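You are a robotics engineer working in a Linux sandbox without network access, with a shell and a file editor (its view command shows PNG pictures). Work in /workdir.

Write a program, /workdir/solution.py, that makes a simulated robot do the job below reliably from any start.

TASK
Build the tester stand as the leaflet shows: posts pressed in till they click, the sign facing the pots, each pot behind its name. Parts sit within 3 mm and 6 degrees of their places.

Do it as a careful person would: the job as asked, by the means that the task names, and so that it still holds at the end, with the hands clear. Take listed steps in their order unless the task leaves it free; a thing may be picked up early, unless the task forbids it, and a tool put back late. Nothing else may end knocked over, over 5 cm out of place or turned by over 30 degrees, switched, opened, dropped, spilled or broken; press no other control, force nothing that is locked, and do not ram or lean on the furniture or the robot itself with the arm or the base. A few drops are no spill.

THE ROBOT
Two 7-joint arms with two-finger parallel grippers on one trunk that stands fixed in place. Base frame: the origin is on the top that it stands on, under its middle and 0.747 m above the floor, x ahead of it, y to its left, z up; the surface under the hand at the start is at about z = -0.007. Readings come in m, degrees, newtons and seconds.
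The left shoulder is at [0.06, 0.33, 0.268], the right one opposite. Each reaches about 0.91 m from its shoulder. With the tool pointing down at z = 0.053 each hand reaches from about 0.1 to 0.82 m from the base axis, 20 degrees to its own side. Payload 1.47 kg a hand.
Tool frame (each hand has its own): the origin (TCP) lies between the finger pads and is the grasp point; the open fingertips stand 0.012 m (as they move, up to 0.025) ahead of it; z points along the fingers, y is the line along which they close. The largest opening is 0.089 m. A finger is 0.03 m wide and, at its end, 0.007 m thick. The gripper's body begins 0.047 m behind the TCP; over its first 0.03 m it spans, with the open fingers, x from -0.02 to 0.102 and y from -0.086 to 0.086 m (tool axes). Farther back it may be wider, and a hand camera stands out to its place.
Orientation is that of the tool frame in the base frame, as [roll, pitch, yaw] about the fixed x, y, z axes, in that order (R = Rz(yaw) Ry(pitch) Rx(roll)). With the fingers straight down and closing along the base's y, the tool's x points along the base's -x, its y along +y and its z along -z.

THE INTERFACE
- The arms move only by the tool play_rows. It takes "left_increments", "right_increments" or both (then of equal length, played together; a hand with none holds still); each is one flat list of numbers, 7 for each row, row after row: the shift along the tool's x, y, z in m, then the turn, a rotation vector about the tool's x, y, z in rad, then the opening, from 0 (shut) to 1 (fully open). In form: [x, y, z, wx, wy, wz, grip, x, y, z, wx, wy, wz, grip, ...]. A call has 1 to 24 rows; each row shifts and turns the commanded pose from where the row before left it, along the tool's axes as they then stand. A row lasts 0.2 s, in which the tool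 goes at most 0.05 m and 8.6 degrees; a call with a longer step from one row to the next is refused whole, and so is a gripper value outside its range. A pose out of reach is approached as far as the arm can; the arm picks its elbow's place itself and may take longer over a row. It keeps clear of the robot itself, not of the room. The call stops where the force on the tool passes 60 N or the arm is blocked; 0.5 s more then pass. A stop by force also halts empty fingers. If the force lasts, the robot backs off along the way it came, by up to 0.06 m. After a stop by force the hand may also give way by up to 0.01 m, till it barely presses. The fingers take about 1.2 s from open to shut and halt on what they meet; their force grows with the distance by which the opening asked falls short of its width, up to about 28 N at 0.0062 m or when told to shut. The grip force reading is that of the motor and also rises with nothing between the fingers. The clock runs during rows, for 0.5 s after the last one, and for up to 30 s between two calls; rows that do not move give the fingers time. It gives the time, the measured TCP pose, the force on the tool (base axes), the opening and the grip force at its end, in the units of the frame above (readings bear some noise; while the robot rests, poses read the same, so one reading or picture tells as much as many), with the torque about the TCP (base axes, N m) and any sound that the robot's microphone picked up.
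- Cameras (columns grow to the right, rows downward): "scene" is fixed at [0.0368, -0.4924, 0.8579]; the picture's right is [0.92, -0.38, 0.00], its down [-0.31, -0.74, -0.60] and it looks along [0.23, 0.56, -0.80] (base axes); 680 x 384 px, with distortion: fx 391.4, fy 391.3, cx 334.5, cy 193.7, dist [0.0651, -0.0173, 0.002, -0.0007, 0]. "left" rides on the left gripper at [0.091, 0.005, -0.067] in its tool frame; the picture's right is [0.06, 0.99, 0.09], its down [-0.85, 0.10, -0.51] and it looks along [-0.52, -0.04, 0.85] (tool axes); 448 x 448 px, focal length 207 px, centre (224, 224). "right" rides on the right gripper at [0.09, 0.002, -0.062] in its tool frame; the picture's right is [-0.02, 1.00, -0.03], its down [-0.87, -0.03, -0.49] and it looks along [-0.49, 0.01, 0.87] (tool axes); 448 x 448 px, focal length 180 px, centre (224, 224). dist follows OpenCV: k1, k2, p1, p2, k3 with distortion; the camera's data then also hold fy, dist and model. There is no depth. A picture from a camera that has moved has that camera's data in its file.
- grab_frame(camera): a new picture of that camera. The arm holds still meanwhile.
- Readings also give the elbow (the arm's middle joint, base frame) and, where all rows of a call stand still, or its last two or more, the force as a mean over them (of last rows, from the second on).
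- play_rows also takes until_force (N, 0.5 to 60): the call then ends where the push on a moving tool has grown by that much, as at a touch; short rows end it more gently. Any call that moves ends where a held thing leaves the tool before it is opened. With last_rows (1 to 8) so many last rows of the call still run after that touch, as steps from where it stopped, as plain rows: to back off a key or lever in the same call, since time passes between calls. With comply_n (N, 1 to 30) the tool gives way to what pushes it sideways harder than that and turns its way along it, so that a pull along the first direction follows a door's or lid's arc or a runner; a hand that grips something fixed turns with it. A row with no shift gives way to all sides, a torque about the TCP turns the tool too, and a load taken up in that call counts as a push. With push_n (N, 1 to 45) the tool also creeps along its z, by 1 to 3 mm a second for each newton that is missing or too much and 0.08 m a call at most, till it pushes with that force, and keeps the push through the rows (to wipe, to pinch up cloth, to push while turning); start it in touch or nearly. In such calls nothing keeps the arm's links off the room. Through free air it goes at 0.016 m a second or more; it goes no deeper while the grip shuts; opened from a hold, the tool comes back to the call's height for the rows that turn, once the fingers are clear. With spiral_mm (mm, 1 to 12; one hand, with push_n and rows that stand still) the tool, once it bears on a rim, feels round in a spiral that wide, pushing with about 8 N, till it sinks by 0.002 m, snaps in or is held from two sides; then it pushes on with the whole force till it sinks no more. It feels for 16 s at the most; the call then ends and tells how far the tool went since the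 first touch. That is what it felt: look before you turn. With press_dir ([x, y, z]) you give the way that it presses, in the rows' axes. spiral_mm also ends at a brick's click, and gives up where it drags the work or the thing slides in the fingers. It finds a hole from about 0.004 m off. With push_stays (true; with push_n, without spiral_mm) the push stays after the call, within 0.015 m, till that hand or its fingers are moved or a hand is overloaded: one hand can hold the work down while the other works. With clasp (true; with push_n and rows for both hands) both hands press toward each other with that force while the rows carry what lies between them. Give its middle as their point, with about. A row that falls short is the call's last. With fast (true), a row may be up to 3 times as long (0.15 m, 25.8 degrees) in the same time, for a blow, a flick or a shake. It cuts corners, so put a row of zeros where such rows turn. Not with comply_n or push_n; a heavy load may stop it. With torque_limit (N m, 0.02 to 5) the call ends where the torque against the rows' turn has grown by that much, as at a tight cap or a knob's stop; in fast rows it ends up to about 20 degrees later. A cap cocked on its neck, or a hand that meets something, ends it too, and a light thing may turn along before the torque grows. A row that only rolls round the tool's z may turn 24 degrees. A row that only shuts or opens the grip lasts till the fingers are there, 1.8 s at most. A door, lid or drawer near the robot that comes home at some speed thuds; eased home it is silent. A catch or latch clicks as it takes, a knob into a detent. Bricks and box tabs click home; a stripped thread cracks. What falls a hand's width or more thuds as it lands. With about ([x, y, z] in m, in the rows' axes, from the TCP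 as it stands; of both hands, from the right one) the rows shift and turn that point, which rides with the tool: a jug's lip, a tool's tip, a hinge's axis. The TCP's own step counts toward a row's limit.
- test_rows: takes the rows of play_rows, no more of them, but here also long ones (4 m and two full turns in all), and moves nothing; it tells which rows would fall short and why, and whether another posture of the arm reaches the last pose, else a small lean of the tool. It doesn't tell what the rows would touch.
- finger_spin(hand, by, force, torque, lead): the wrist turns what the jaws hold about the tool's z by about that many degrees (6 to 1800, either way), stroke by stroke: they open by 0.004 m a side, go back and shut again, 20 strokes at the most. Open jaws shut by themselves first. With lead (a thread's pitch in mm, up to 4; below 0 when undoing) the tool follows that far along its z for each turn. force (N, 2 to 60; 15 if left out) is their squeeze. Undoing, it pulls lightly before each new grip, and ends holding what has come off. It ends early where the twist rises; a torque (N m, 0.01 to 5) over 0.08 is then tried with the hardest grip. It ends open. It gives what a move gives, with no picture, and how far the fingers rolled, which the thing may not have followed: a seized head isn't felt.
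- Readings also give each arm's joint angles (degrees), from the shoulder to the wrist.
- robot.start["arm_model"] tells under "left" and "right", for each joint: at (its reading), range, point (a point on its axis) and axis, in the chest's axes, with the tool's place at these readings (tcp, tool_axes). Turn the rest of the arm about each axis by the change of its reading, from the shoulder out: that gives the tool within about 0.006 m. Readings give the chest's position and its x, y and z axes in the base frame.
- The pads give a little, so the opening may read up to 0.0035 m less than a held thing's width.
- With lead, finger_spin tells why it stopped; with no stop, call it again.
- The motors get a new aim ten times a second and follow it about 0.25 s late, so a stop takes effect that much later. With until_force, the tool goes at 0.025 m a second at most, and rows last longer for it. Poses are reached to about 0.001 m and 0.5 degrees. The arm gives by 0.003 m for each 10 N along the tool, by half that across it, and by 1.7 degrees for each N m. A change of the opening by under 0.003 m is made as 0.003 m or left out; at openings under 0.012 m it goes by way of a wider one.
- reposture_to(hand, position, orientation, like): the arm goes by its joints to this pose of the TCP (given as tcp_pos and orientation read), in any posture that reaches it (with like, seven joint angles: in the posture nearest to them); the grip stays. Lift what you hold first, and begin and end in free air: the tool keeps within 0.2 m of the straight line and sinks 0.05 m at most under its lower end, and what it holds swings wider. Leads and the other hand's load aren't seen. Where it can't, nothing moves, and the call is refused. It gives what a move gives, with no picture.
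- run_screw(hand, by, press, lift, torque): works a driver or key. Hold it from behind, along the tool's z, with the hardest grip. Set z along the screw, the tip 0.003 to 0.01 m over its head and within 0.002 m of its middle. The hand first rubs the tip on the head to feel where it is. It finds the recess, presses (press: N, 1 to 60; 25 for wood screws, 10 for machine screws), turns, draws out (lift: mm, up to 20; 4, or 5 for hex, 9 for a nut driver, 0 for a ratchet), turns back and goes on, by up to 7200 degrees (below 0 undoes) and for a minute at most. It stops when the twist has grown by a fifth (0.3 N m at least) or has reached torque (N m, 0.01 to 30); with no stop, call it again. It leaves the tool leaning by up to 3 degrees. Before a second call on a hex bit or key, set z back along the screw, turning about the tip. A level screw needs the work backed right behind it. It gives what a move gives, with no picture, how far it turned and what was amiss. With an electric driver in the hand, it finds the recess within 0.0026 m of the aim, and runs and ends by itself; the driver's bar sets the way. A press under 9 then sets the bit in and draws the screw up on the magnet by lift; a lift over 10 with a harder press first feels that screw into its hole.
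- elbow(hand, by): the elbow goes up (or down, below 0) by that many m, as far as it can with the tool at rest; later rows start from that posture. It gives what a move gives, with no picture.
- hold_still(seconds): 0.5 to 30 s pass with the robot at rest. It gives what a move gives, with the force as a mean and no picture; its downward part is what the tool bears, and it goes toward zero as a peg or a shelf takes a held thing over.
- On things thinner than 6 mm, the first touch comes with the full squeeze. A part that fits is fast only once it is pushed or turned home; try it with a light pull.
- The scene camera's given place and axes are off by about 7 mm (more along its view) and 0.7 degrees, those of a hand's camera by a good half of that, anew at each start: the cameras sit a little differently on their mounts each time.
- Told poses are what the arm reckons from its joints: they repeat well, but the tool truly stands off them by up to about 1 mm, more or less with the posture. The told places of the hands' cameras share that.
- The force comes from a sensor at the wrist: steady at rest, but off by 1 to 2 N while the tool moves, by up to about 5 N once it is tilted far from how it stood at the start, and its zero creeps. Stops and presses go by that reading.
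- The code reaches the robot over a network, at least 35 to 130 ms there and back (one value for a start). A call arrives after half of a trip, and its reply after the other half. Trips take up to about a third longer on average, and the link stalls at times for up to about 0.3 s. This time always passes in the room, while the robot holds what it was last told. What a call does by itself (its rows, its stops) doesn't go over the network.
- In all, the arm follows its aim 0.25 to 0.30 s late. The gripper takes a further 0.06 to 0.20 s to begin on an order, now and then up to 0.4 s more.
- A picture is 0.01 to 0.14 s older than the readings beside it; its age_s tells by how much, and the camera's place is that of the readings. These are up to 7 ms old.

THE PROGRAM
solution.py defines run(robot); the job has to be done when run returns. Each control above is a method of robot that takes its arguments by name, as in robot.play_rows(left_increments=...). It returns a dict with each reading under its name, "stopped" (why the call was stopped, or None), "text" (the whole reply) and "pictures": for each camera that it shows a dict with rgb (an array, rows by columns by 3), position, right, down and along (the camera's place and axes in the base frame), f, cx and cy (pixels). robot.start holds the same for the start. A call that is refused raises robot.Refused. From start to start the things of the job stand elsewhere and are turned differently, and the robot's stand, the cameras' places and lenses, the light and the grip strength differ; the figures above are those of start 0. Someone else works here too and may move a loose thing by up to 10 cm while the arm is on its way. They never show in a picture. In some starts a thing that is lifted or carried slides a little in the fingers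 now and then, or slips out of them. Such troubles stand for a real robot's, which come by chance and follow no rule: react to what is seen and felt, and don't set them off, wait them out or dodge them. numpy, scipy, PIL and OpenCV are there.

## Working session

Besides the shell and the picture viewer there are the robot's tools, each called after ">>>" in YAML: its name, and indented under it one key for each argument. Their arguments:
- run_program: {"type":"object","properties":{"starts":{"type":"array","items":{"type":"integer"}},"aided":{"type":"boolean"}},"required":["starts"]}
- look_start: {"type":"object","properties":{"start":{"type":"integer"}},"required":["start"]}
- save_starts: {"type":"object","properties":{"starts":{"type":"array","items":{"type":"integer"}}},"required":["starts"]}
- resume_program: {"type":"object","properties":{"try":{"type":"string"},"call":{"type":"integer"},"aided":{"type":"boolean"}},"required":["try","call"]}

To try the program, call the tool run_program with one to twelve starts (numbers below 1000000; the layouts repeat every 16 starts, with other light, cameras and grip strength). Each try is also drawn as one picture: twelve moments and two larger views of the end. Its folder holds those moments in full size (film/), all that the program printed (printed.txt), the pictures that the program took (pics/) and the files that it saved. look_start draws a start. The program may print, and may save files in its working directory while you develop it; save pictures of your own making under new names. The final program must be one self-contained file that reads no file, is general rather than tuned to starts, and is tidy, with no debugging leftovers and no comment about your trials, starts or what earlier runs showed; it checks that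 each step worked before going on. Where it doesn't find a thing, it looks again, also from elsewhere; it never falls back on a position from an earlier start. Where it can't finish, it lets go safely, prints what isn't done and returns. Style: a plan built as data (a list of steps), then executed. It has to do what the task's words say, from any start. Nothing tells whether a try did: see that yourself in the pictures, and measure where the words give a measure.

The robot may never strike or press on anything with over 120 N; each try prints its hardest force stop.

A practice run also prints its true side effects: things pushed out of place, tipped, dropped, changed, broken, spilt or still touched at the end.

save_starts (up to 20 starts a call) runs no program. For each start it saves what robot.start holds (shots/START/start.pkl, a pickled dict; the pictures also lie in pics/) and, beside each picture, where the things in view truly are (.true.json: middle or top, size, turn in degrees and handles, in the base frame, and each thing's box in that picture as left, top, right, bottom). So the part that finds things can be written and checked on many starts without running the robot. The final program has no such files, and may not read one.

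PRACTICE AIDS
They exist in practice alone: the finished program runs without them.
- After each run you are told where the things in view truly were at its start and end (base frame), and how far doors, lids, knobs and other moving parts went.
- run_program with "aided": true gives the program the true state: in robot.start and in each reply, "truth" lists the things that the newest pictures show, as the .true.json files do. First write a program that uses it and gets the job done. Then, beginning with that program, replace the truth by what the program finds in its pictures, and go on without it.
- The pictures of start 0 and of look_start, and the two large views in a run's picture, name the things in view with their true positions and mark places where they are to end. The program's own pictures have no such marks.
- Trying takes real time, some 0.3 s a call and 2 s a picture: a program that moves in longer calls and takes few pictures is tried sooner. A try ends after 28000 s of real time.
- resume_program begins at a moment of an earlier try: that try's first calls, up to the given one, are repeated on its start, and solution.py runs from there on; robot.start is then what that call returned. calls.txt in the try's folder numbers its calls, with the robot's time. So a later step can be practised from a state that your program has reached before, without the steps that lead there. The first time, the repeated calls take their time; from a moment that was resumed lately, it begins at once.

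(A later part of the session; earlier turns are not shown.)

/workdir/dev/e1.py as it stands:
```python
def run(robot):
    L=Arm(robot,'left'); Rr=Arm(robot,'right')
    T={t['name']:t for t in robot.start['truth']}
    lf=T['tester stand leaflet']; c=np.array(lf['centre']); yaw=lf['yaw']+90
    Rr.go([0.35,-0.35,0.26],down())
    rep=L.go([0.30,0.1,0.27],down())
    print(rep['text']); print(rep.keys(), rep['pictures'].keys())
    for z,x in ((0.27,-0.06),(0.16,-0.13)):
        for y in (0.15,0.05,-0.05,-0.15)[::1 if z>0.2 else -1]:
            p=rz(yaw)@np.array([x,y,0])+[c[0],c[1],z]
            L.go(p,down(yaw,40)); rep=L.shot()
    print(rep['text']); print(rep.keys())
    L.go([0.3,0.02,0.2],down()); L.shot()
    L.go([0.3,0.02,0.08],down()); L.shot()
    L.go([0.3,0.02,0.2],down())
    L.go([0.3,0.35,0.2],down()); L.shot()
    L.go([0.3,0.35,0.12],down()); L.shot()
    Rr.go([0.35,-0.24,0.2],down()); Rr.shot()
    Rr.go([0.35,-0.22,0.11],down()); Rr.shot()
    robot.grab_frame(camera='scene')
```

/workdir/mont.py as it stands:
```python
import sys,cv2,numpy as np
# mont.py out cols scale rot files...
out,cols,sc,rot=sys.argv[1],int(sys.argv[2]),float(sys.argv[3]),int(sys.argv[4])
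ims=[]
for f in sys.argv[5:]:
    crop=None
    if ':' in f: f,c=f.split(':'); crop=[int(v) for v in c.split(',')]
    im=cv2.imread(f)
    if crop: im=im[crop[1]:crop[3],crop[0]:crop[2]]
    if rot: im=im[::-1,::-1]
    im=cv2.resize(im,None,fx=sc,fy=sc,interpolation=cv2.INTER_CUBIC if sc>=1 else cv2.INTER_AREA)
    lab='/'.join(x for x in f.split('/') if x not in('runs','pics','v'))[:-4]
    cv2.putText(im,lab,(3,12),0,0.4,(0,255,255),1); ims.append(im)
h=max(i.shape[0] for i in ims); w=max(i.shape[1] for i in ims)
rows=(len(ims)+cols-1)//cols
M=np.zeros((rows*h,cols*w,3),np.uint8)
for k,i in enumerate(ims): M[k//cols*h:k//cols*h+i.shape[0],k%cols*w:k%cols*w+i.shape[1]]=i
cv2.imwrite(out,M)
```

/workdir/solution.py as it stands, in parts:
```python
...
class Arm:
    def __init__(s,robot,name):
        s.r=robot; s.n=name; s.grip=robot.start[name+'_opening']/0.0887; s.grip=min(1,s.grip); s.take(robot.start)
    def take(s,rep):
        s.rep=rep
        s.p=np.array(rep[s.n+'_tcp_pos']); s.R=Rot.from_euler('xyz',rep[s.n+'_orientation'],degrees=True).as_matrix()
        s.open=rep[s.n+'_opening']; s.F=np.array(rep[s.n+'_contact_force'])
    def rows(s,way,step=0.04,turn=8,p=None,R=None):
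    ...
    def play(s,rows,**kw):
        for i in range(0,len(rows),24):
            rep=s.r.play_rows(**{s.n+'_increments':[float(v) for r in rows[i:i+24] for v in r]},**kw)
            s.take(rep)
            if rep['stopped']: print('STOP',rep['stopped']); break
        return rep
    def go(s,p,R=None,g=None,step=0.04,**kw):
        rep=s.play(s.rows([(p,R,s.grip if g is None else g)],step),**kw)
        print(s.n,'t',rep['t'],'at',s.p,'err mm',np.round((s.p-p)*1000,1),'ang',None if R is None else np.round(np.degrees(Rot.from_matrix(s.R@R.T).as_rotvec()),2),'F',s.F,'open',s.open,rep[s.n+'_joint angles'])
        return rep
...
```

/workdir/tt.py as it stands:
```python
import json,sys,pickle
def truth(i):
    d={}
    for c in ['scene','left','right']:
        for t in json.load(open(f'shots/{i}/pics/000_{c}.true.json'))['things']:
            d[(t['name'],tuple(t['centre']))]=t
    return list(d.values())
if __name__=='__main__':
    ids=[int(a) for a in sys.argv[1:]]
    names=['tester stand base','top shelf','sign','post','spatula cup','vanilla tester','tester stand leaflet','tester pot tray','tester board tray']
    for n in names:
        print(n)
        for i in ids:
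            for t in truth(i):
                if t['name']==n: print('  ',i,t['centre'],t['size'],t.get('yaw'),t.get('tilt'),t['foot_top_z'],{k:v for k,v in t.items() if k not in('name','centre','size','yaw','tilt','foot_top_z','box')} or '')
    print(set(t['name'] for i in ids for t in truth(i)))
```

```bash
cd /workdir
cat > dev/lib1.py <<'E'
import numpy as np, cv2, pickle
from scipy.spatial.transform import Rotation as Rot
np.set_printoptions(precision=4,suppress=True,linewidth=200)
def rz(a): return Rot.from_euler('z',a,degrees=True).as_matrix()
def ry(a): return Rot.from_euler('y',a,degrees=True).as_matrix()
def rx(a): return Rot.from_euler('x',a,degrees=True).as_matrix()
DOWN=np.diag([-1.,1,-1]); UP=np.array([0,0,1.])
def down(yaw=0,lean=0,roll=0): return rz(yaw)@ry(-lean)@rx(roll)@DOWN
def tip(w): return np.sqrt(0.055**2-(w/2-0.0089)**2)-0.030
def swing_yaw(R):
    ax=np.cross(-UP,R[:,2]); n=np.linalg.norm(ax)
    sw=ax/max(n,1e-9)*np.arctan2(n,-R[2,2])
    F=Rot.from_rotvec(-sw).as_matrix()@R@DOWN
    return sw,np.degrees(np.arctan2(F[1,0],F[0,0]))
LOG=[]
class Arm:
    def __init__(s,robot,name):
        s.r=robot; s.n=name; s.side=1 if name=='left' else -1; s.S=np.array([0.06,0.33*s.side,0.268])
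        s.grip=min(1,robot.start[name+'_opening']/0.0887); s.take(robot.start); s.sync()
    def sync(s): s.cp,s.cR=s.p.copy(),s.R.copy()
    def take(s,rep):
        s.rep=rep; s.q=rep[s.n+'_joint angles']
        s.p=np.array(rep[s.n+'_tcp_pos']); s.R=Rot.from_euler('xyz',rep[s.n+'_orientation'],degrees=True).as_matrix()
        s.open=rep[s.n+'_opening']; s.F=np.array(rep[s.n+'_contact_force'])
    def az(s,p,R):
        w=p-0.247*R[:,2]-s.S; return np.degrees(np.arctan2(w[1],w[0]))
    def path(s,p,R,step=0.04,turn=8):
        p=np.array(p,float); s0,y0=swing_yaw(s.cR); s1,y1=swing_yaw(R)
        dy=(y1-y0+180)%360-180; da=s.az(p,R)-s.az(s.cp,s.cR)
        if abs(dy)>20 or abs(da)>20: dy=min((dy-360,dy,dy+360),key=lambda d:abs(s.q[6]+s.side*(d-da)))
        n=int(np.ceil(max(1e-6,np.linalg.norm(p-s.cp)/step,(abs(dy)+np.degrees(np.linalg.norm(s1-s0)))/turn)))
        return [(s.cp+(p-s.cp)*t,Rot.from_rotvec(s0+(s1-s0)*t).as_matrix()@rz(y0+dy*t)@DOWN) for t in np.arange(1,n+1)/n]
    def play(s,poses,**kw):
        for i in range(0,len(poses),24):
            rows=[]
            for p,R in poses[i:i+24]:
                rows+=[*(s.cR.T@(p-s.cp)),*Rot.from_matrix(s.cR.T@R).as_rotvec(),s.grip]; s.cp,s.cR=p,R
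            rep=s.r.play_rows(**{s.n+'_increments':[float(v) for v in rows]},**kw); s.take(rep)
            extra={k:v for k,v in rep.items() if not k.startswith(('left_','right_','chest','left joints','right joints')) and k not in('text','t','truth','pictures') and v is not None}
            if extra: print('   ',extra)
            if rep['stopped'] or 'push_n' in kw or np.linalg.norm(s.p-s.cp)>0.02: s.sync(); break
        return rep
    def go(s,p,R=None,step=0.04,still=1,say=True,**kw):
        R=s.cR if R is None else R
        P=s.path(p,R,step); rep=s.play(P+P[-1:]*still,**kw)
        if say or np.linalg.norm(s.p-p)>0.002: print(s.n,rep['t'],s.p,'err',np.round((s.p-p)*1000,1),np.round(np.degrees(Rot.from_matrix(s.R@R.T).as_rotvec()),1),'F',s.F,'o',s.open,np.round(s.q).astype(int))
        return rep
    def setgrip(s,w,n=1):
        s.grip=min(1,max(0,w/0.0887)); return s.play([(s.cp,s.cR)]*n)
    def natural(s,p,R):
        az=s.az(np.array(p),R); j7=(s.side*(swing_yaw(R)[1]-az))%360-180
        rep=s.r.reposture_to(hand=s.n,position=[float(v) for v in p],orientation=[float(v) for v in Rot.from_matrix(R).as_euler('xyz',degrees=True)],like=[-s.side*az,-35,0,145,0,70,j7])
        s.take(rep); s.cp,s.cR=np.array(p,float),R; print('natural',s.n,rep['t'],s.q,s.p-p,rep['stopped'])
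    def shot(s,tag=''):
        rep=s.r.grab_frame(camera=s.n); pic=rep['pictures'][s.n]
        LOG.append(dict(tag=tag,hand=s.n,pic=pic,p=s.p,R=s.R,open=s.open,truth=rep.get('truth'),q=s.q))
        return rep
    def look(s,target,yaw,dist,lean=0,roll=0,tag='',ahead=18):
        R=down(yaw,lean,roll); ray=np.array([-np.sin(np.radians(ahead)),0,np.cos(np.radians(ahead))])
        p=np.array(target)-R@(np.array([0.089,0,-0.064])+ray*dist)
        d=(p-s.S)[:2]; r=np.linalg.norm(d)
        if r<0.21: p[:2]=s.S[:2]+d/r*0.21
        s.go(p,R,say=False); return s.shot(tag)
    def park(s): s.go([0.22,0.53*s.side,0.25],down(s.side*140),say=False)
    def begin(s):
        s.go([0.33,0.22*s.side,0.28],say=False); s.natural([0.32,0.25*s.side,0.28],down(40*s.side))
def save(): pickle.dump(LOG,open('log.pkl','wb')); print(' '*2000)
E
cat > dev/e4.py <<'E'
def run(robot):
    L=Arm(robot,'left'); Rr=Arm(robot,'right')
    T={t['name']:t for t in robot.start['truth']}
    try:
        Rr.begin(); Rr.park(); L.begin()
        b=np.array(T['tester stand base']['centre'])
        for A in (L,Rr):
            sd=A.side
            A.look([0.26,0.07,0],sd*10,0.33,tag='first')
            A.look(b,sd*10,0.22,tag='base')
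            A.look(b,sd*90,0.24,lean=-25,tag='base')
            A.look(b,sd*90,0.22,lean=15,tag='base')
            A.look(b,sd*180,0.22,tag='base')
            c=b+[0.0,0.33,0] if sd>0 else b+[0.04,-0.26,0]
            rep=A.look(c,sd*180,0.30,tag='tray')
            T.update({t['name']:t for t in rep['truth']})
            A.look(c,sd*90,0.28,tag='tray')
            if sd>0:
                A.look(T['sign']['centre'],60,0.22,lean=10,roll=-15,tag='sign')
                A.look(T['top shelf']['centre'],150,0.22,tag='shelf')
            else:
                A.look(c+[0.04,0.03,0],-60,0.2,tag='posts')
                A.look(c+[0.04,0.03,0],-170,0.2,tag='posts')
            A.go([0.32,0.33*sd,0.25],down(sd*140),say=False); A.park()
        robot.grab_frame(camera='scene')
    finally: save()
E
cat dev/lib1.py dev/e4.py > solution.py
```

```text
(no output)
```

>>> run_program:
  starts: [3]
  aided: true

```text
start 3: the program ran to its end; ended at 69 s after 46 calls; force stops 0; side effects: none; picture: runs/007_start3/film.png
truly, at the start (base frame, m): top shelf middle [0.184, 0.444, 0.01], turned 178.0 degrees; sign middle [0.357, 0.415, 0.04], turned 92.0 degrees; spatula cup middle [0.345, -0.281, 0.021], turned 53.0 degrees; lemongrass tester middle [0.244, -0.178, 0.018], turned 13.0 degrees; turmeric tester middle [0.235, -0.276, 0.018], turned -30.0 degrees; vanilla tester middle [0.248, -0.104, 0.018], turned -105.0 degrees; post middle [0.354, -0.12, 0.04], turned -88.0 degrees; post middle [0.326, -0.201, 0.009], turned -158.0 degrees; tester stand leaflet middle [0.542, 0.119, 0.13], turned -89.0 degrees; tester pot tray middle [0.294, -0.191, 0.003], turned -88.0 degrees; tester stand base middle [0.262, 0.087, 0.001], turned -88.0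 degrees; ribbon reel middle [0.585, -0.302, 0.006], turned -82.0 degrees; card pack middle [0.625, -0.172, 0.007], turned -83.0 degrees; twine spool middle [0.68, -0.404, 0.037], turned -123.0 degrees
truly, at the end (base frame, m): top shelf middle [0.184, 0.444, 0.01], turned 178.0 degrees; sign middle [0.357, 0.415, 0.04], turned 92.0 degrees; spatula cup middle [0.345, -0.281, 0.021], turned 53.0 degrees; lemongrass tester middle [0.244, -0.178, 0.018], turned 13.0 degrees; turmeric tester middle [0.235, -0.276, 0.018], turned -30.0 degrees; vanilla tester middle [0.248, -0.104, 0.018], turned -105.0 degrees; post middle [0.354, -0.12, 0.04], turned -88.0 degrees; post middle [0.326, -0.201, 0.009], turned -158.0 degrees; tester board tray middle [0.294, 0.413, 0.002], turned -88.0 degrees; mailer bundle middle [0.614, 0.5, 0.074], turned -86.0 degrees; tester pot tray middle [0.294, -0.191, 0.003], turned -88.0 degrees
natural right 3.0 [19.8, -41.3, -2.1, 143.4, -1.4, 78.1, -121.4] [ 0.0004  0.0002 -0.0004] None
natural left 9.3 [20.0, -41.6, -2.2, 143.5, -1.5, 78.0, -121.3] [0.0004 0.0005 0.0002] None
```

```bash
cd /workdir && D=runs/$(ls runs | tail -1); cat $D/printed.txt | cut -c1-260; ls $D; python3 mont.py v/a.png 6 0.72 1 $(ls $D/pics/*.png | grep -v -e 000_ -e scene)
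```

```text
natural right 3.0 [19.8, -41.3, -2.1, 143.4, -1.4, 78.1, -121.4] [ 0.0004  0.0002 -0.0004] None
natural left 9.3 [20.0, -41.6, -2.2, 143.5, -1.5, 78.0, -121.3] [0.0004 0.0005 0.0002] None
                                                                                                                                                                                                                                                                    
calls.txt
film
film.png
log.pkl
pics
printed.txt
solution.py
```

View /workdir/v/a.png

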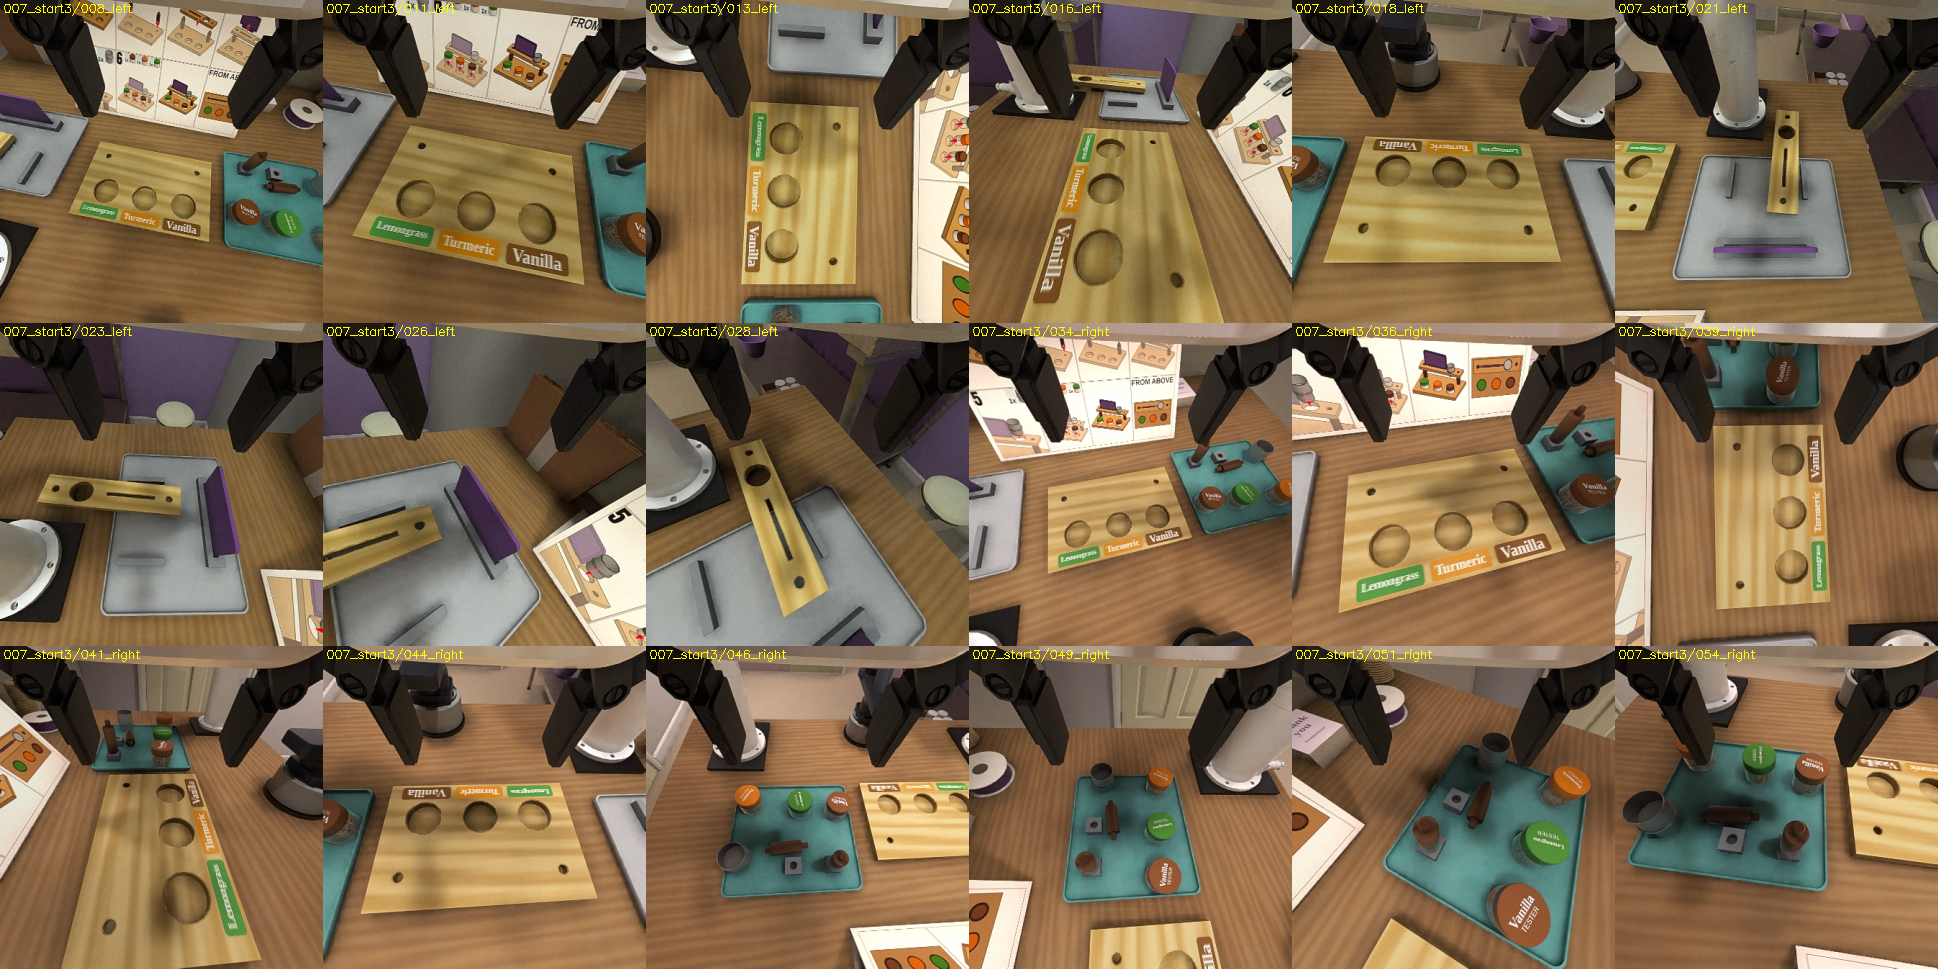

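>>> run_program:
  starts: [0,1,2,4,5,7,9,10,11,12,13,15]
  aided: true

```text
start 0: the program ran to its end; ended at 71 s after 46 calls; force stops 0; side effects: none; picture: runs/008_start0/film.png
truly, at the start (base frame, m): top shelf middle [0.23, 0.391, 0.014], turned -102.0 degrees; sign middle [0.315, 0.327, 0.036], turned 95.0 degrees; spatula cup middle [0.274, -0.172, 0.019], turned 69.0 degrees; lemongrass tester middle [0.366, -0.281, 0.016], turned 27.0 degrees; turmeric tester middle [0.285, -0.299, 0.016], turned -152.0 degrees; vanilla tester middle [0.255, -0.235, 0.016], turned 177.0 degrees; post middle [0.36, -0.171, 0.036], turned -82.0 degrees; post middle [0.344, -0.223, 0.031], turned 10.0 degrees; tester stand leaflet middle [0.531, 0.034, 0.127], turned -81.0 degrees; tester pot tray middle [0.313, -0.239, 0.003], turned -82.0 degrees; card pack middle [0.655, -0.231, 0.008], turned -90.0 degrees; ribbon reel middle [0.665, -0.345, 0.008], turned -74.0 degrees; tester stand base middle [0.248, 0.017, 0.001], turned -83.0 degrees; twine spool middle [0.659, -0.453, 0.039], turned -118.0 degrees; tester board tray middle [0.259, 0.322, 0.002], turned -85.0 degrees; face cloth middle [0.619, -0.192, 0.653], its own corners [[0.516, -0.222, 0.637], [0.622, -0.26, 0.637], [0.738, -0.171, 0.686], [0.573, -0.091, 0.638]], 35% lying open
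truly, at the end (base frame, m): top shelf middle [0.23, 0.391, 0.014], turned -102.0 degrees; sign middle [0.315, 0.327, 0.036], turned 95.0 degrees; spatula cup middle [0.274, -0.172, 0.019], turned 69.0 degrees; lemongrass tester middle [0.366, -0.281, 0.016], turned 27.0 degrees; turmeric tester middle [0.285, -0.299, 0.016], turned -152.0 degrees; vanilla tester middle [0.255, -0.235, 0.016], turned 177.0 degrees; post middle [0.36, -0.171, 0.036], turned -82.0 degrees; post middle [0.344, -0.223, 0.031], turned 10.0 degrees; tester board tray middle [0.259, 0.322, 0.002], turned -85.0 degrees; mailer bundle middle [0.534, 0.461, 0.017], turned -88.0 degrees; tester pot tray middle [0.313, -0.239, 0.003], turned -82.0 degrees
natural right 3.5 [19.8, -41.5, -2.0, 143.6, -1.4, 78.0, -121.2] [ 0.     -0.0004 -0.0005] None
natural left 10.3 [19.8, -41.7, -2.1, 143.7, -1.3, 77.9, -121.3] [ 0.      0.0003 -0.0004] None

start 1: the program ran to its end; ended at 73 s after 46 calls; force stops 0; side effects: none; picture: runs/008_start1/film.png
truly, at the start (base frame, m): top shelf middle [0.145, 0.48, 0.013], turned -169.0 degrees; sign middle [0.307, 0.431, 0.037], turned 97.0 degrees; spatula cup middle [0.362, -0.192, 0.019], turned 146.0 degrees; lemongrass tester middle [0.3, -0.188, 0.016], turned 59.0 degrees; turmeric tester middle [0.279, -0.058, 0.016], turned -64.0 degrees; vanilla tester middle [0.282, -0.133, 0.016], turned -33.0 degrees; post middle [0.343, -0.053, 0.007], turned -117.0 degrees; post middle [0.378, -0.115, 0.037], turned -84.0 degrees; card pack middle [0.664, -0.138, 0.007], turned -97.0 degrees; ribbon reel middle [0.625, -0.245, 0.005], turned -95.0 degrees; tester pot tray middle [0.318, -0.121, 0.002], turned -84.0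 degrees; tester stand leaflet middle [0.506, 0.186, 0.126], turned -85.0 degrees; tester board tray middle [0.247, 0.425, 0.001], turned -83.0 degrees; twine spool middle [0.73, -0.328, 0.031], turned -74.0 degrees; tester stand base middle [0.26, 0.137, 0.0], turned -83.0 degrees; face cloth middle [0.631, -0.074, 0.651], its own corners [[0.527, -0.103, 0.635], [0.634, -0.141, 0.636], [0.75, -0.053, 0.684], [0.585, 0.028, 0.637]], 35% lying open
truly, at the end (base frame, m): top shelf middle [0.145, 0.48, 0.013], turned -169.0 degrees; sign middle [0.307, 0.431, 0.037], turned 97.0 degrees; spatula cup middle [0.362, -0.192, 0.019], turned 146.0 degrees; lemongrass tester middle [0.3, -0.188, 0.016], turned 59.0 degrees; turmeric tester middle [0.279, -0.058, 0.016], turned -64.0 degrees; vanilla tester middle [0.282, -0.133, 0.016], turned -33.0 degrees; post middle [0.343, -0.053, 0.007], turned -117.0 degrees; post middle [0.378, -0.115, 0.037], turned -84.0 degrees; tester board tray middle [0.247, 0.425, 0.001], turned -83.0 degrees; mailer bundle middle [0.577, 0.576, 0.013], turned 99.0 degrees
natural right 3.7 [19.7, -41.7, -2.0, 143.6, -1.3, 77.9, -121.4] [ 0.0004 -0.0003  0.0001] None
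natural left 10.2 [19.7, -41.5, -2.0, 143.5, -1.4, 78.1, -121.4] [-0.0001  0.0008 -0.0004] None

start 2: the program ran to its end; ended at 78 s after 47 calls; force stops 0; side effects: none; picture: runs/008_start2/film.png
truly, at the start (base frame, m): top shelf middle [0.153, 0.509, 0.016], turned 14.0 degrees; sign middle [0.319, 0.501, 0.046], turned 98.0 degrees; spatula cup middle [0.268, -0.049, 0.027], turned 118.0 degrees; lemongrass tester middle [0.254, -0.201, 0.024], turned 159.0 degrees; turmeric tester middle [0.251, -0.12, 0.024], turned 72.0 degrees; vanilla tester middle [0.369, -0.195, 0.024], turned 58.0 degrees; post middle [0.367, -0.044, 0.046], turned -88.0 degrees; post middle [0.369, -0.112, 0.046], turned -85.0 degrees; tester stand leaflet middle [0.52, 0.179, 0.138], turned -84.0 degrees; tester pot tray middle [0.307, -0.115, 0.009], turned -88.0 degrees; tester board tray middle [0.257, 0.492, 0.008], turned -82.0 degrees; mailer bundle middle [0.555, 0.586, 0.021], turned -73.0 degrees; tester stand base middle [0.254, 0.149, 0.007], turned -84.0 degrees; ribbon reel middle [0.584, -0.242, 0.013], turned -55.0 degrees; card pack middle [0.666, -0.11, 0.014], turned -94.0 degrees
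truly, at the end (base frame, m): top shelf middle [0.153, 0.509, 0.016], turned 14.0 degrees; sign middle [0.319, 0.501, 0.046], turned 98.0 degrees; spatula cup middle [0.268, -0.049, 0.027], turned 118.0 degrees; lemongrass tester middle [0.254, -0.201, 0.024], turned 159.0 degrees; turmeric tester middle [0.251, -0.12, 0.024], turned 72.0 degrees; vanilla tester middle [0.369, -0.195, 0.024], turned 58.0 degrees; post middle [0.367, -0.044, 0.046], turned -88.0 degrees; post middle [0.369, -0.112, 0.046], turned -85.0 degrees; tester board tray middle [0.257, 0.492, 0.008], turned -82.0 degrees; mailer bundle middle [0.555, 0.586, 0.021], turned -73.0 degrees
natural right 3.2 [19.7, -41.8, -1.9, 143.7, -1.3, 77.9, -121.2] [-0.0004  0.0001 -0.0003] None
left 17.1 [0.3296 0.2207 0.2821] err [-0.4  0.7  2.1] [-0.1 -0.1 -0. ] F [0.1 0.3 0.3] o 0.0887 [  35  -38  -10  141   -6   77 -151]
natural left 18.4 [19.8, -41.8, -2.0, 143.7, -1.4, 78.0, -121.2] [-0.0004  0.0002  0.0003] None

start 4: the program ran to its end; ended at 70 s after 46 calls; force stops 0; side effects: none; picture: runs/008_start4/film.png
truly, at the start (base frame, m): top shelf middle [0.184, 0.501, 0.013], turned -163.0 degrees; sign middle [0.336, 0.459, 0.041], turned 90.0 degrees; spatula cup middle [0.31, -0.2, 0.021], turned 38.0 degrees; lemongrass tester middle [0.226, -0.128, 0.018], turned -162.0 degrees; turmeric tester middle [0.223, -0.069, 0.018], turned -102.0 degrees; vanilla tester middle [0.208, -0.22, 0.018], turned 159.0 degrees; post middle [0.33, -0.066, 0.041], turned -93.0 degrees; post middle [0.326, -0.135, 0.041], turned -93.0 degrees; tester stand leaflet middle [0.523, 0.158, 0.12], turned -89.0 degrees; tester pot tray middle [0.262, -0.132, 0.003], turned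 -93.0 degrees; tester stand base middle [0.242, 0.142, 0.001], turned -91.0 degrees; tester board tray middle [0.272, 0.46, 0.002], turned -90.0 degrees; card pack middle [0.588, -0.146, 0.009], turned -63.0 degrees; mould base middle [0.569, 0.138, 0.641], turned -91.0 degrees; ribbon reel middle [0.56, -0.277, 0.006], turned -120.0 degrees
truly, at the end (base frame, m): top shelf middle [0.184, 0.501, 0.013], turned -163.0 degrees; sign middle [0.336, 0.459, 0.041], turned 90.0 degrees; spatula cup middle [0.31, -0.2, 0.021], turned 38.0 degrees; lemongrass tester middle [0.226, -0.128, 0.018], turned -162.0 degrees; turmeric tester middle [0.223, -0.069, 0.018], turned -102.0 degrees; vanilla tester middle [0.208, -0.22, 0.018], turned 159.0 degrees; post middle [0.33, -0.066, 0.041], turned -93.0 degrees; post middle [0.326, -0.135, 0.041], turned -93.0 degrees; tester board tray middle [0.272, 0.46, 0.002], turned -90.0 degrees; mailer bundle middle [0.589, 0.541, 0.012], turned -109.0 degrees
natural right 3.2 [19.8, -41.7, -1.9, 143.7, -1.3, 78.0, -121.6] [-0.0005  0.0001 -0.0004] None
natural left 9.5 [19.8, -41.7, -1.9, 143.7, -1.3, 77.8, -121.3] [-0.0001 -0.0006 -0.0005] None

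start 5: the program ran to its end; ended at 73 s after 46 calls; force stops 0; side effects: none; picture: runs/008_start5/film.png
truly, at the start (base frame, m): top shelf middle [0.199, 0.371, 0.018], turned -93.0 degrees; sign middle [0.305, 0.366, 0.04], turned 87.0 degrees; spatula cup middle [0.158, -0.23, 0.023], turned 149.0 degrees; lemongrass tester middle [0.17, -0.109, 0.02], turned 128.0 degrees; turmeric tester middle [0.183, -0.178, 0.02], turned -149.0 degrees; vanilla tester middle [0.275, -0.237, 0.02], turned -175.0 degrees; post middle [0.281, -0.129, 0.036], turned -157.0 degrees; post middle [0.274, -0.167, 0.04], turned -21.0 degrees; tester stand leaflet middle [0.49, 0.09, 0.124], turned -86.0 degrees; card pack middle [0.547, -0.204, 0.012], turned -130.0 degrees; ribbon reel middle [0.512, -0.343, 0.01], turned -92.0 degrees; twine spool middle [0.554, -0.447, 0.042], turned -112.0 degrees; tester stand base middle [0.213, 0.083, 0.005], turned -93.0 degrees; tester pot tray middle [0.216, -0.165, 0.006], turned -92.0 degrees; tester board tray middle [0.247, 0.369, 0.005], turned -93.0 degrees; mailer bundle middle [0.598, 0.465, 0.017], turned -91.0 degrees
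truly, at the end (base frame, m): top shelf middle [0.199, 0.371, 0.018], turned -93.0 degrees; sign middle [0.305, 0.366, 0.04], turned 87.0 degrees; spatula cup middle [0.158, -0.23, 0.023], turned 149.0 degrees; lemongrass tester middle [0.17, -0.109, 0.02], turned 128.0 degrees; turmeric tester middle [0.183, -0.178, 0.02], turned -149.0 degrees; vanilla tester middle [0.275, -0.237, 0.02], turned -175.0 degrees; post middle [0.281, -0.129, 0.036], turned -157.0 degrees; post middle [0.274, -0.167, 0.04], turned -21.0 degrees; tester board tray middle [0.247, 0.369, 0.005], turned -93.0 degrees; twine spool middle [0.554, -0.447, 0.042], turned -112.0 degrees; ribbon reel middle [0.512, -0.343, 0.01], turned -92.0 degrees; tester pot tray middle [0.216, -0.165, 0.006], turned -92.0 degrees; mailer bundle middle [0.598, 0.465, 0.017], turned -91.0 degrees
natural right 3.6 [19.7, -41.3, -1.8, 143.4, -1.4, 78.3, -121.1] [-0.0004  0.0001 -0.0005] None
natural left 10.4 [19.8, -41.5, -1.9, 143.6, -1.5, 77.9, -121.0] [ 0.0005  0.     -0.0005] None

start 7: the program ran to its end; ended at 67 s after 46 calls; force stops 0; side effects: none; picture: runs/008_start7/film.png
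truly, at the start (base frame, m): top shelf middle [0.242, 0.44, 0.014], turned -150.0 degrees; sign middle [0.391, 0.368, 0.035], turned 84.0 degrees; spatula cup middle [0.268, -0.113, 0.019], turned 22.0 degrees; lemongrass tester middle [0.257, -0.172, 0.017], turned -97.0 degrees; turmeric tester middle [0.252, -0.255, 0.017], turned -150.0 degrees; vanilla tester middle [0.333, -0.238, 0.017], turned -121.0 degrees; post middle [0.333, -0.107, 0.032], turned -120.0 degrees; post middle [0.381, -0.17, 0.01], turned -178.0 degrees; tester stand leaflet middle [0.553, 0.045, 0.124], turned -91.0 degrees; tester pot tray middle [0.296, -0.18, 0.003], turned -95.0 degrees; tester stand base middle [0.273, 0.086, 0.002], turned -94.0 degrees; tester board tray middle [0.319, 0.38, 0.002], turned -96.0 degrees; ribbon reel middle [0.56, -0.343, 0.008], turned -123.0 degrees; card pack middle [0.619, -0.249, 0.01], turned -109.0 degrees; mailer bundle middle [0.632, 0.439, 0.015], turned -78.0 degrees
truly, at the end (base frame, m): top shelf middle [0.242, 0.44, 0.014], turned -150.0 degrees; sign middle [0.391, 0.368, 0.035], turned 84.0 degrees; spatula cup middle [0.268, -0.113, 0.019], turned 22.0 degrees; lemongrass tester middle [0.257, -0.172, 0.017], turned -97.0 degrees; turmeric tester middle [0.252, -0.255, 0.017], turned -150.0 degrees; vanilla tester middle [0.333, -0.238, 0.017], turned -121.0 degrees; post middle [0.333, -0.107, 0.032], turned -120.0 degrees; post middle [0.381, -0.17, 0.01], turned -178.0 degrees; tester board tray middle [0.319, 0.38, 0.002], turned -96.0 degrees; twine spool middle [0.582, -0.445, 0.039], turned -68.0 degrees; tester pot tray middle [0.296, -0.18, 0.003], turned -95.0 degrees
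natural right 2.7 [19.9, -41.5, -2.0, 143.6, -1.5, 78.0, -121.1] [ 0.0001  0.     -0.0006] None
natural left 8.7 [19.8, -41.6, -2.0, 143.5, -1.4, 78.1, -121.3] [ 0.     -0.0001  0.0002] None

start 9: the program ran to its end; ended at 71 s after 46 calls; force stops 0; side effects: none; picture: runs/008_start9/film.png
truly, at the start (base frame, m): top shelf middle [0.216, 0.446, 0.016], turned -86.0 degrees; sign middle [0.317, 0.388, 0.038], turned 94.0 degrees; spatula cup middle [0.275, -0.242, 0.02], turned 105.0 degrees; lemongrass tester middle [0.355, -0.252, 0.018], turned 87.0 degrees; turmeric tester middle [0.267, -0.096, 0.018], turned -147.0 degrees; vanilla tester middle [0.247, -0.179, 0.018], turned -25.0 degrees; post middle [0.357, -0.139, 0.033], turned 112.0 degrees; post middle [0.363, -0.173, 0.038], turned -67.0 degrees; tester stand leaflet middle [0.528, 0.108, 0.134], turned -89.0 degrees; tester pot tray middle [0.305, -0.174, 0.004], turned -90.0 degrees; card pack middle [0.632, -0.186, 0.011], turned -96.0 degrees; ribbon reel middle [0.592, -0.303, 0.007], turned -34.0 degrees; twine spool middle [0.604, -0.411, 0.035], turned -105.0 degrees; tester stand base middle [0.247, 0.076, 0.002], turned -86.0 degrees; tester board tray middle [0.259, 0.384, 0.003], turned -86.0 degrees; mailer bundle middle [0.585, 0.499, 0.017], turned -84.0 degrees
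truly, at the end (base frame, m): top shelf middle [0.216, 0.446, 0.016], turned -86.0 degrees; sign middle [0.317, 0.388, 0.038], turned 94.0 degrees; spatula cup middle [0.275, -0.242, 0.02], turned 105.0 degrees; lemongrass tester middle [0.355, -0.252, 0.018], turned 87.0 degrees; turmeric tester middle [0.267, -0.096, 0.018], turned -147.0 degrees; vanilla tester middle [0.247, -0.179, 0.018], turned -25.0 degrees; post middle [0.357, -0.139, 0.033], turned 112.0 degrees; post middle [0.363, -0.173, 0.038], turned -67.0 degrees; tester board tray middle [0.259, 0.384, 0.003], turned -86.0 degrees; mailer bundle middle [0.585, 0.499, 0.017], turned -84.0 degrees; tester pot tray middle [0.305, -0.174, 0.004], turned -90.0 degrees
natural right 3.0 [19.8, -41.5, -2.0, 143.6, -1.3, 78.0, -121.3] [ 0.      0.0004 -0.0005] None
natural left 9.7 [19.7, -41.6, -1.9, 143.7, -1.5, 77.9, -121.3] [ 0.0002  0.     -0.0007] None

start 10: the program ran to its end; ended at 81 s after 47 calls; force stops 0; side effects: none; picture: runs/008_start10/film.png
truly, at the start (base frame, m): top shelf middle [0.157, 0.533, 0.014], turned -34.0 degrees; sign middle [0.29, 0.491, 0.039], turned 95.0 degrees; spatula cup middle [0.238, -0.008, 0.02], turned -18.0 degrees; lemongrass tester middle [0.253, -0.156, 0.017], turned 105.0 degrees; turmeric tester middle [0.233, -0.088, 0.017], turned -58.0 degrees; vanilla tester middle [0.368, -0.112, 0.017], turned -105.0 degrees; post middle [0.349, -0.018, 0.008], turned 105.0 degrees; post middle [0.352, -0.058, 0.039], turned -80.0 degrees; tester board tray middle [0.227, 0.485, 0.001], turned -85.0 degrees; card pack middle [0.629, -0.049, 0.007], turned -77.0 degrees; tester stand leaflet middle [0.514, 0.25, 0.131],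 turned -85.0 degrees; tester pot tray middle [0.29, -0.069, 0.002], turned -80.0 degrees; ribbon reel middle [0.593, -0.18, 0.004], turned -31.0 degrees; tester stand base middle [0.234, 0.198, 0.0], turned -85.0 degrees; twine spool middle [0.688, -0.25, 0.031], turned -60.0 degrees; mailer bundle middle [0.56, 0.629, 0.013], turned -83.0 degrees
truly, at the end (base frame, m): top shelf middle [0.157, 0.533, 0.014], turned -34.0 degrees; sign middle [0.29, 0.491, 0.039], turned 95.0 degrees; spatula cup middle [0.238, -0.008, 0.02], turned -18.0 degrees; lemongrass tester middle [0.253, -0.156, 0.017], turned 105.0 degrees; turmeric tester middle [0.233, -0.088, 0.017], turned -58.0 degrees; vanilla tester middle [0.368, -0.112, 0.017], turned -105.0 degrees; post middle [0.349, -0.018, 0.008], turned 105.0 degrees; post middle [0.352, -0.058, 0.039], turned -80.0 degrees; tester board tray middle [0.227, 0.485, 0.001], turned -85.0 degrees; tester stand base middle [0.234, 0.198, 0.0], turned -85.0 degrees; mailer bundle middle [0.56, 0.629, 0.013], turned -83.0 degrees; tester stand leaflet middle [0.514, 0.25, 0.131], turned -85.0 degrees
natural right 3.7 [19.7, -41.6, -1.9, 143.5, -1.4, 78.0, -121.4] [ 0.0003 -0.0002 -0.0001] None
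natural left 18.9 [19.7, -41.4, -1.8, 143.4, -1.4, 78.1, -121.3] [ 0.     -0.0001 -0.0003] None

start 11: the program ran to its end; ended at 81 s after 47 calls; force stops 0; side effects: none; picture: runs/008_start11/film.png
truly, at the start (base frame, m): top shelf middle [0.211, 0.341, 0.021], turned 110.0 degrees; sign middle [0.31, 0.289, 0.044], turned 95.0 degrees; spatula cup middle [0.197, -0.229, 0.026], turned -2.0 degrees; turmeric tester middle [0.196, -0.308, 0.023], turned -57.0 degrees; vanilla tester middle [0.333, -0.367, 0.023], turned -168.0 degrees; post middle [0.317, -0.23, 0.044], turned -87.0 degrees; post middle [0.32, -0.296, 0.044], turned 133.0 degrees; tester stand leaflet middle [0.498, -0.01, 0.142], turned -92.0 degrees; ribbon reel middle [0.522, -0.408, 0.012], turned -106.0 degrees; twine spool middle [0.639, -0.505, 0.043], turned -65.0 degrees; card pack middle [0.604, -0.313, 0.015], turned -96.0 degrees; tester pot tray middle [0.26, -0.298, 0.008], turned -87.0 degrees; tester stand base middle [0.224, -0.025, 0.007], turned -89.0 degrees; tester board tray middle [0.25, 0.284, 0.007], turned -85.0 degrees; mailer bundle middle [0.571, 0.394, 0.07], turned -97.0 degrees
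truly, at the end (base frame, m): top shelf middle [0.211, 0.341, 0.021], turned 110.0 degrees; sign middle [0.31, 0.289, 0.044], turned 95.0 degrees; spatula cup middle [0.197, -0.229, 0.026], turned -2.0 degrees; lemongrass tester middle [0.223, -0.381, 0.023], turned 2.0 degrees; turmeric tester middle [0.196, -0.308, 0.023], turned -57.0 degrees; vanilla tester middle [0.333, -0.367, 0.023], turned -168.0 degrees; post middle [0.317, -0.23, 0.044], turned -87.0 degrees; post middle [0.32, -0.296, 0.044], turned 133.0 degrees; tester pot tray middle [0.26, -0.298, 0.008], turned -87.0 degrees; tester board tray middle [0.25, 0.284, 0.007], turned -85.0 degrees; ribbon reel middle [0.522, -0.408, 0.012], turned -106.0 degrees; mailer bundle middle [0.571, 0.394, 0.07], turned -97.0 degrees
natural right 12.1 [19.8, -41.7, -1.9, 143.6, -1.4, 78.0, -121.3] [-0.0004  0.0001  0.0003] None
natural left 19.3 [19.6, -41.7, -1.9, 143.7, -1.3, 78.0, -121.3] [-0.0002  0.0006 -0.0007] None

start 12: the program ran to its end; ended at 72 s after 46 calls; force stops 0; side effects: none; picture: runs/008_start12/film.png
truly, at the start (base frame, m): top shelf middle [0.268, 0.36, 0.013], turned 103.0 degrees; sign middle [0.391, 0.283, 0.034], turned 86.0 degrees; spatula cup middle [0.253, -0.175, 0.017], turned 135.0 degrees; lemongrass tester middle [0.264, -0.257, 0.015], turned -104.0 degrees; turmeric tester middle [0.256, -0.315, 0.015], turned 49.0 degrees; vanilla tester middle [0.319, -0.334, 0.015], turned 145.0 degrees; post middle [0.334, -0.219, 0.029], turned -56.0 degrees; post middle [0.377, -0.246, 0.01], turned 135.0 degrees; tester stand leaflet middle [0.538, -0.013, 0.125], turned -93.0 degrees; card pack middle [0.645, -0.339, 0.008], turned -130.0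 degrees; ribbon reel middle [0.59, -0.441, 0.005], turned -56.0 degrees; twine spool middle [0.66, -0.522, 0.031], turned -75.0 degrees; tester stand base middle [0.284, -0.008, 0.0], turned -93.0 degrees; tester board tray middle [0.335, 0.286, 0.0], turned -94.0 degrees; tester pot tray middle [0.295, -0.256, 0.001], turned -98.0 degrees; mailer bundle middle [0.671, 0.371, 0.013], turned -91.0 degrees
truly, at the end (base frame, m): top shelf middle [0.268, 0.36, 0.013], turned 103.0 degrees; sign middle [0.391, 0.283, 0.034], turned 86.0 degrees; spatula cup middle [0.253, -0.175, 0.017], turned 135.0 degrees; lemongrass tester middle [0.264, -0.257, 0.015], turned -104.0 degrees; turmeric tester middle [0.256, -0.315, 0.015], turned 49.0 degrees; vanilla tester middle [0.319, -0.334, 0.015], turned 145.0 degrees; post middle [0.334, -0.219, 0.029], turned -56.0 degrees; post middle [0.377, -0.246, 0.01], turned 135.0 degrees; tester board tray middle [0.335, 0.286, 0.0], turned -94.0 degrees; tester pot tray middle [0.295, -0.256, 0.001], turned -98.0 degrees
natural right 4.5 [19.8, -41.5, -2.1, 143.6, -1.3, 78.1, -121.5] [-0.0007  0.0001 -0.0006] None
natural left 11.6 [19.9, -41.8, -2.1, 143.7, -1.5, 77.9, -121.4] [-0.0001  0.0005  0.    ] None

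start 13: the program ran to its end; ended at 73 s after 46 calls; force stops 0; side effects: none; picture: runs/008_start13/film.png
truly, at the start (base frame, m): top shelf middle [0.27, 0.278, 0.015], turned -96.0 degrees; sign middle [0.375, 0.266, 0.037], turned -96.0 degrees; spatula cup middle [0.231, -0.22, 0.02], turned 61.0 degrees; lemongrass tester middle [0.235, -0.335, 0.017], turned -137.0 degrees; turmeric tester middle [0.215, -0.285, 0.017], turned 152.0 degrees; vanilla tester middle [0.304, -0.366, 0.017], turned 29.0 degrees; post middle [0.325, -0.224, 0.037], turned 151.0 degrees; post middle [0.318, -0.285, 0.037], turned -96.0 degrees; tester stand leaflet middle [0.523, -0.022, 0.131], turned -97.0 degrees; ribbon reel middle [0.526, -0.454, 0.007], turned -115.0 degrees; card pack middle [0.598, -0.327, 0.01], turned -99.0 degrees; twine spool middle [0.613, -0.568, 0.037], turned -95.0 degrees; tester pot tray middle [0.261, -0.279, 0.004], turned -96.0 degrees; tester stand base middle [0.266, -0.01, 0.002], turned -96.0 degrees
truly, at the end (base frame, m): top shelf middle [0.27, 0.278, 0.015], turned -96.0 degrees; sign middle [0.375, 0.266, 0.037], turned -96.0 degrees; spatula cup middle [0.231, -0.22, 0.02], turned 61.0 degrees; lemongrass tester middle [0.235, -0.335, 0.017], turned -137.0 degrees; turmeric tester middle [0.215, -0.285, 0.017], turned 152.0 degrees; vanilla tester middle [0.304, -0.366, 0.017], turned 29.0 degrees; post middle [0.325, -0.224, 0.037], turned 151.0 degrees; post middle [0.318, -0.285, 0.037], turned -96.0 degrees; tester pot tray middle [0.261, -0.279, 0.004], turned -96.0 degrees; tester board tray middle [0.318, 0.273, 0.003], turned -96.0 degrees; ribbon reel middle [0.526, -0.454, 0.007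], turned -115.0 degrees; twine spool middle [0.613, -0.568, 0.037], turned -95.0 degrees
natural right 4.0 [19.8, -41.4, -2.0, 143.5, -1.4, 78.1, -121.6] [ 0.     -0.0004 -0.0008] None
natural left 11.5 [19.7, -41.8, -2.0, 143.7, -1.3, 78.0, -121.5] [-0.0004  0.      0.    ] None

start 15: the program ran to its end; ended at 79 s after 47 calls; force stops 0; side effects: none; picture: runs/008_start15/film.png
truly, at the start (base frame, m): top shelf middle [0.198, 0.251, 0.015], turned -88.0 degrees; sign middle [0.337, 0.239, 0.038], turned 86.0 degrees; spatula cup middle [0.268, -0.378, 0.019], turned 92.0 degrees; lemongrass tester middle [0.23, -0.314, 0.017], turned 53.0 degrees; turmeric tester middle [0.218, -0.244, 0.017], turned 174.0 degrees; vanilla tester middle [0.341, -0.351, 0.017], turned 64.0 degrees; post middle [0.342, -0.229, 0.039], turned 111.0 degrees; post middle [0.348, -0.298, 0.039], turned -85.0 degrees; tester stand leaflet middle [0.511, -0.035, 0.126], turned -86.0 degrees; ribbon reel middle [0.566, -0.425, 0.005], turned -68.0 degrees; twine spool middle [0.626, -0.532, 0.036], turned -92.0 degrees; card pack middle [0.629, -0.314, 0.007], turned -95.0 degrees; tester pot tray middle [0.284, -0.303, 0.001], turned -85.0 degrees; tester stand base middle [0.242, -0.034, 0.0], turned -88.0 degrees; tester board tray middle [0.251, 0.253, 0.0], turned -88.0 degrees
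truly, at the end (base frame, m): top shelf middle [0.198, 0.251, 0.015], turned -88.0 degrees; sign middle [0.337, 0.239, 0.038], turned 86.0 degrees; spatula cup middle [0.268, -0.378, 0.019], turned 92.0 degrees; lemongrass tester middle [0.23, -0.314, 0.017], turned 53.0 degrees; turmeric tester middle [0.218, -0.244, 0.017], turned 174.0 degrees; vanilla tester middle [0.341, -0.351, 0.017], turned 64.0 degrees; post middle [0.342, -0.229, 0.039], turned 111.0 degrees; post middle [0.348, -0.298, 0.039], turned -85.0 degrees; tester pot tray middle [0.284, -0.303, 0.001], turned -85.0 degrees; tester board tray middle [0.251, 0.253, 0.0], turned -88.0 degrees; ribbon reel middle [0.566, -0.425, 0.005], turned -68.0 degrees
'head pan, tilt': [0.7, 63.8]}
    {'head pan, tilt': [0.7, 63.8]}
    {'head pan, tilt': [0.7, 63.8]}
    {'head pan, tilt': [0.7, 63.8]}
    {'head pan, tilt': [0.7, 63.8]}
    {'head pan, tilt': [0.7, 63.8]}
    {'head pan, tilt': [0.7, 63.8]}
    {'head pan, tilt': [0.7, 63.8]}
    {'head pan, tilt': [0.7, 63.8]}
    {'head pan, tilt': [0.7, 63.8]}
    {'head pan, tilt': [0.7, 63.8]}
    {'head pan, tilt': [0.7, 63.8]}
    {'head pan, tilt': [0.7, 63.8]}
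    {'head pan, tilt': [0.7, 63.8]}
```

```bash
cd /workdir; for D in $(ls -d runs/* | tail -12); do echo $D; grep -v -e natural -e '^ *$' $D/printed.txt | cut -c1-200; done
```

```text
runs/008_start0
runs/008_start1
runs/008_start10
runs/008_start11
runs/008_start12
runs/008_start13
runs/008_start15
    {'head pan, tilt': [0.7, 63.8]}
    {'head pan, tilt': [0.7, 63.8]}
    {'head pan, tilt': [0.7, 63.8]}
    {'head pan, tilt': [0.7, 63.8]}
    {'head pan, tilt': [0.7, 63.8]}
    {'head pan, tilt': [0.7, 63.8]}
    {'head pan, tilt': [0.7, 63.8]}
    {'head pan, tilt': [0.7, 63.8]}
    {'head pan, tilt': [0.7, 63.8]}
    {'head pan, tilt': [0.7, 63.8]}
    {'head pan, tilt': [0.7, 63.8]}
    {'head pan, tilt': [0.7, 63.8]}
    {'head pan, tilt': [0.7, 63.8]}
    {'head pan, tilt': [0.7, 63.8]}
    {'head pan, tilt': [0.7, 63.8]}
    {'head pan, tilt': [0.7, 63.8]}
    {'head pan, tilt': [0.7, 63.8]}
    {'head pan, tilt': [0.7, 63.8]}
    {'head pan, tilt': [0.7, 63.8]}
    {'head pan, tilt': [0.7, 63.8]}
    {'head pan, tilt': [0.7, 63.8]}
    {'head pan, tilt': [0.7, 63.8]}
    {'head pan, tilt': [0.7, 63.8]}
    {'head pan, tilt': [0.7, 63.8]}
    {'head pan, tilt': [0.7, 63.8]}
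    {'head pan, tilt': [0.7, 63.8]}
runs/008_start2
left 17.1 [0.3296 0.2207 0.2821] err [-0.4  0.7  2.1] [-0.1 -0.1 -0. ] F [0.1 0.3 0.3] o 0.0887 [  35  -38  -10  141   -6   77 -151]
runs/008_start4
runs/008_start5
runs/008_start7
runs/008_start9
```

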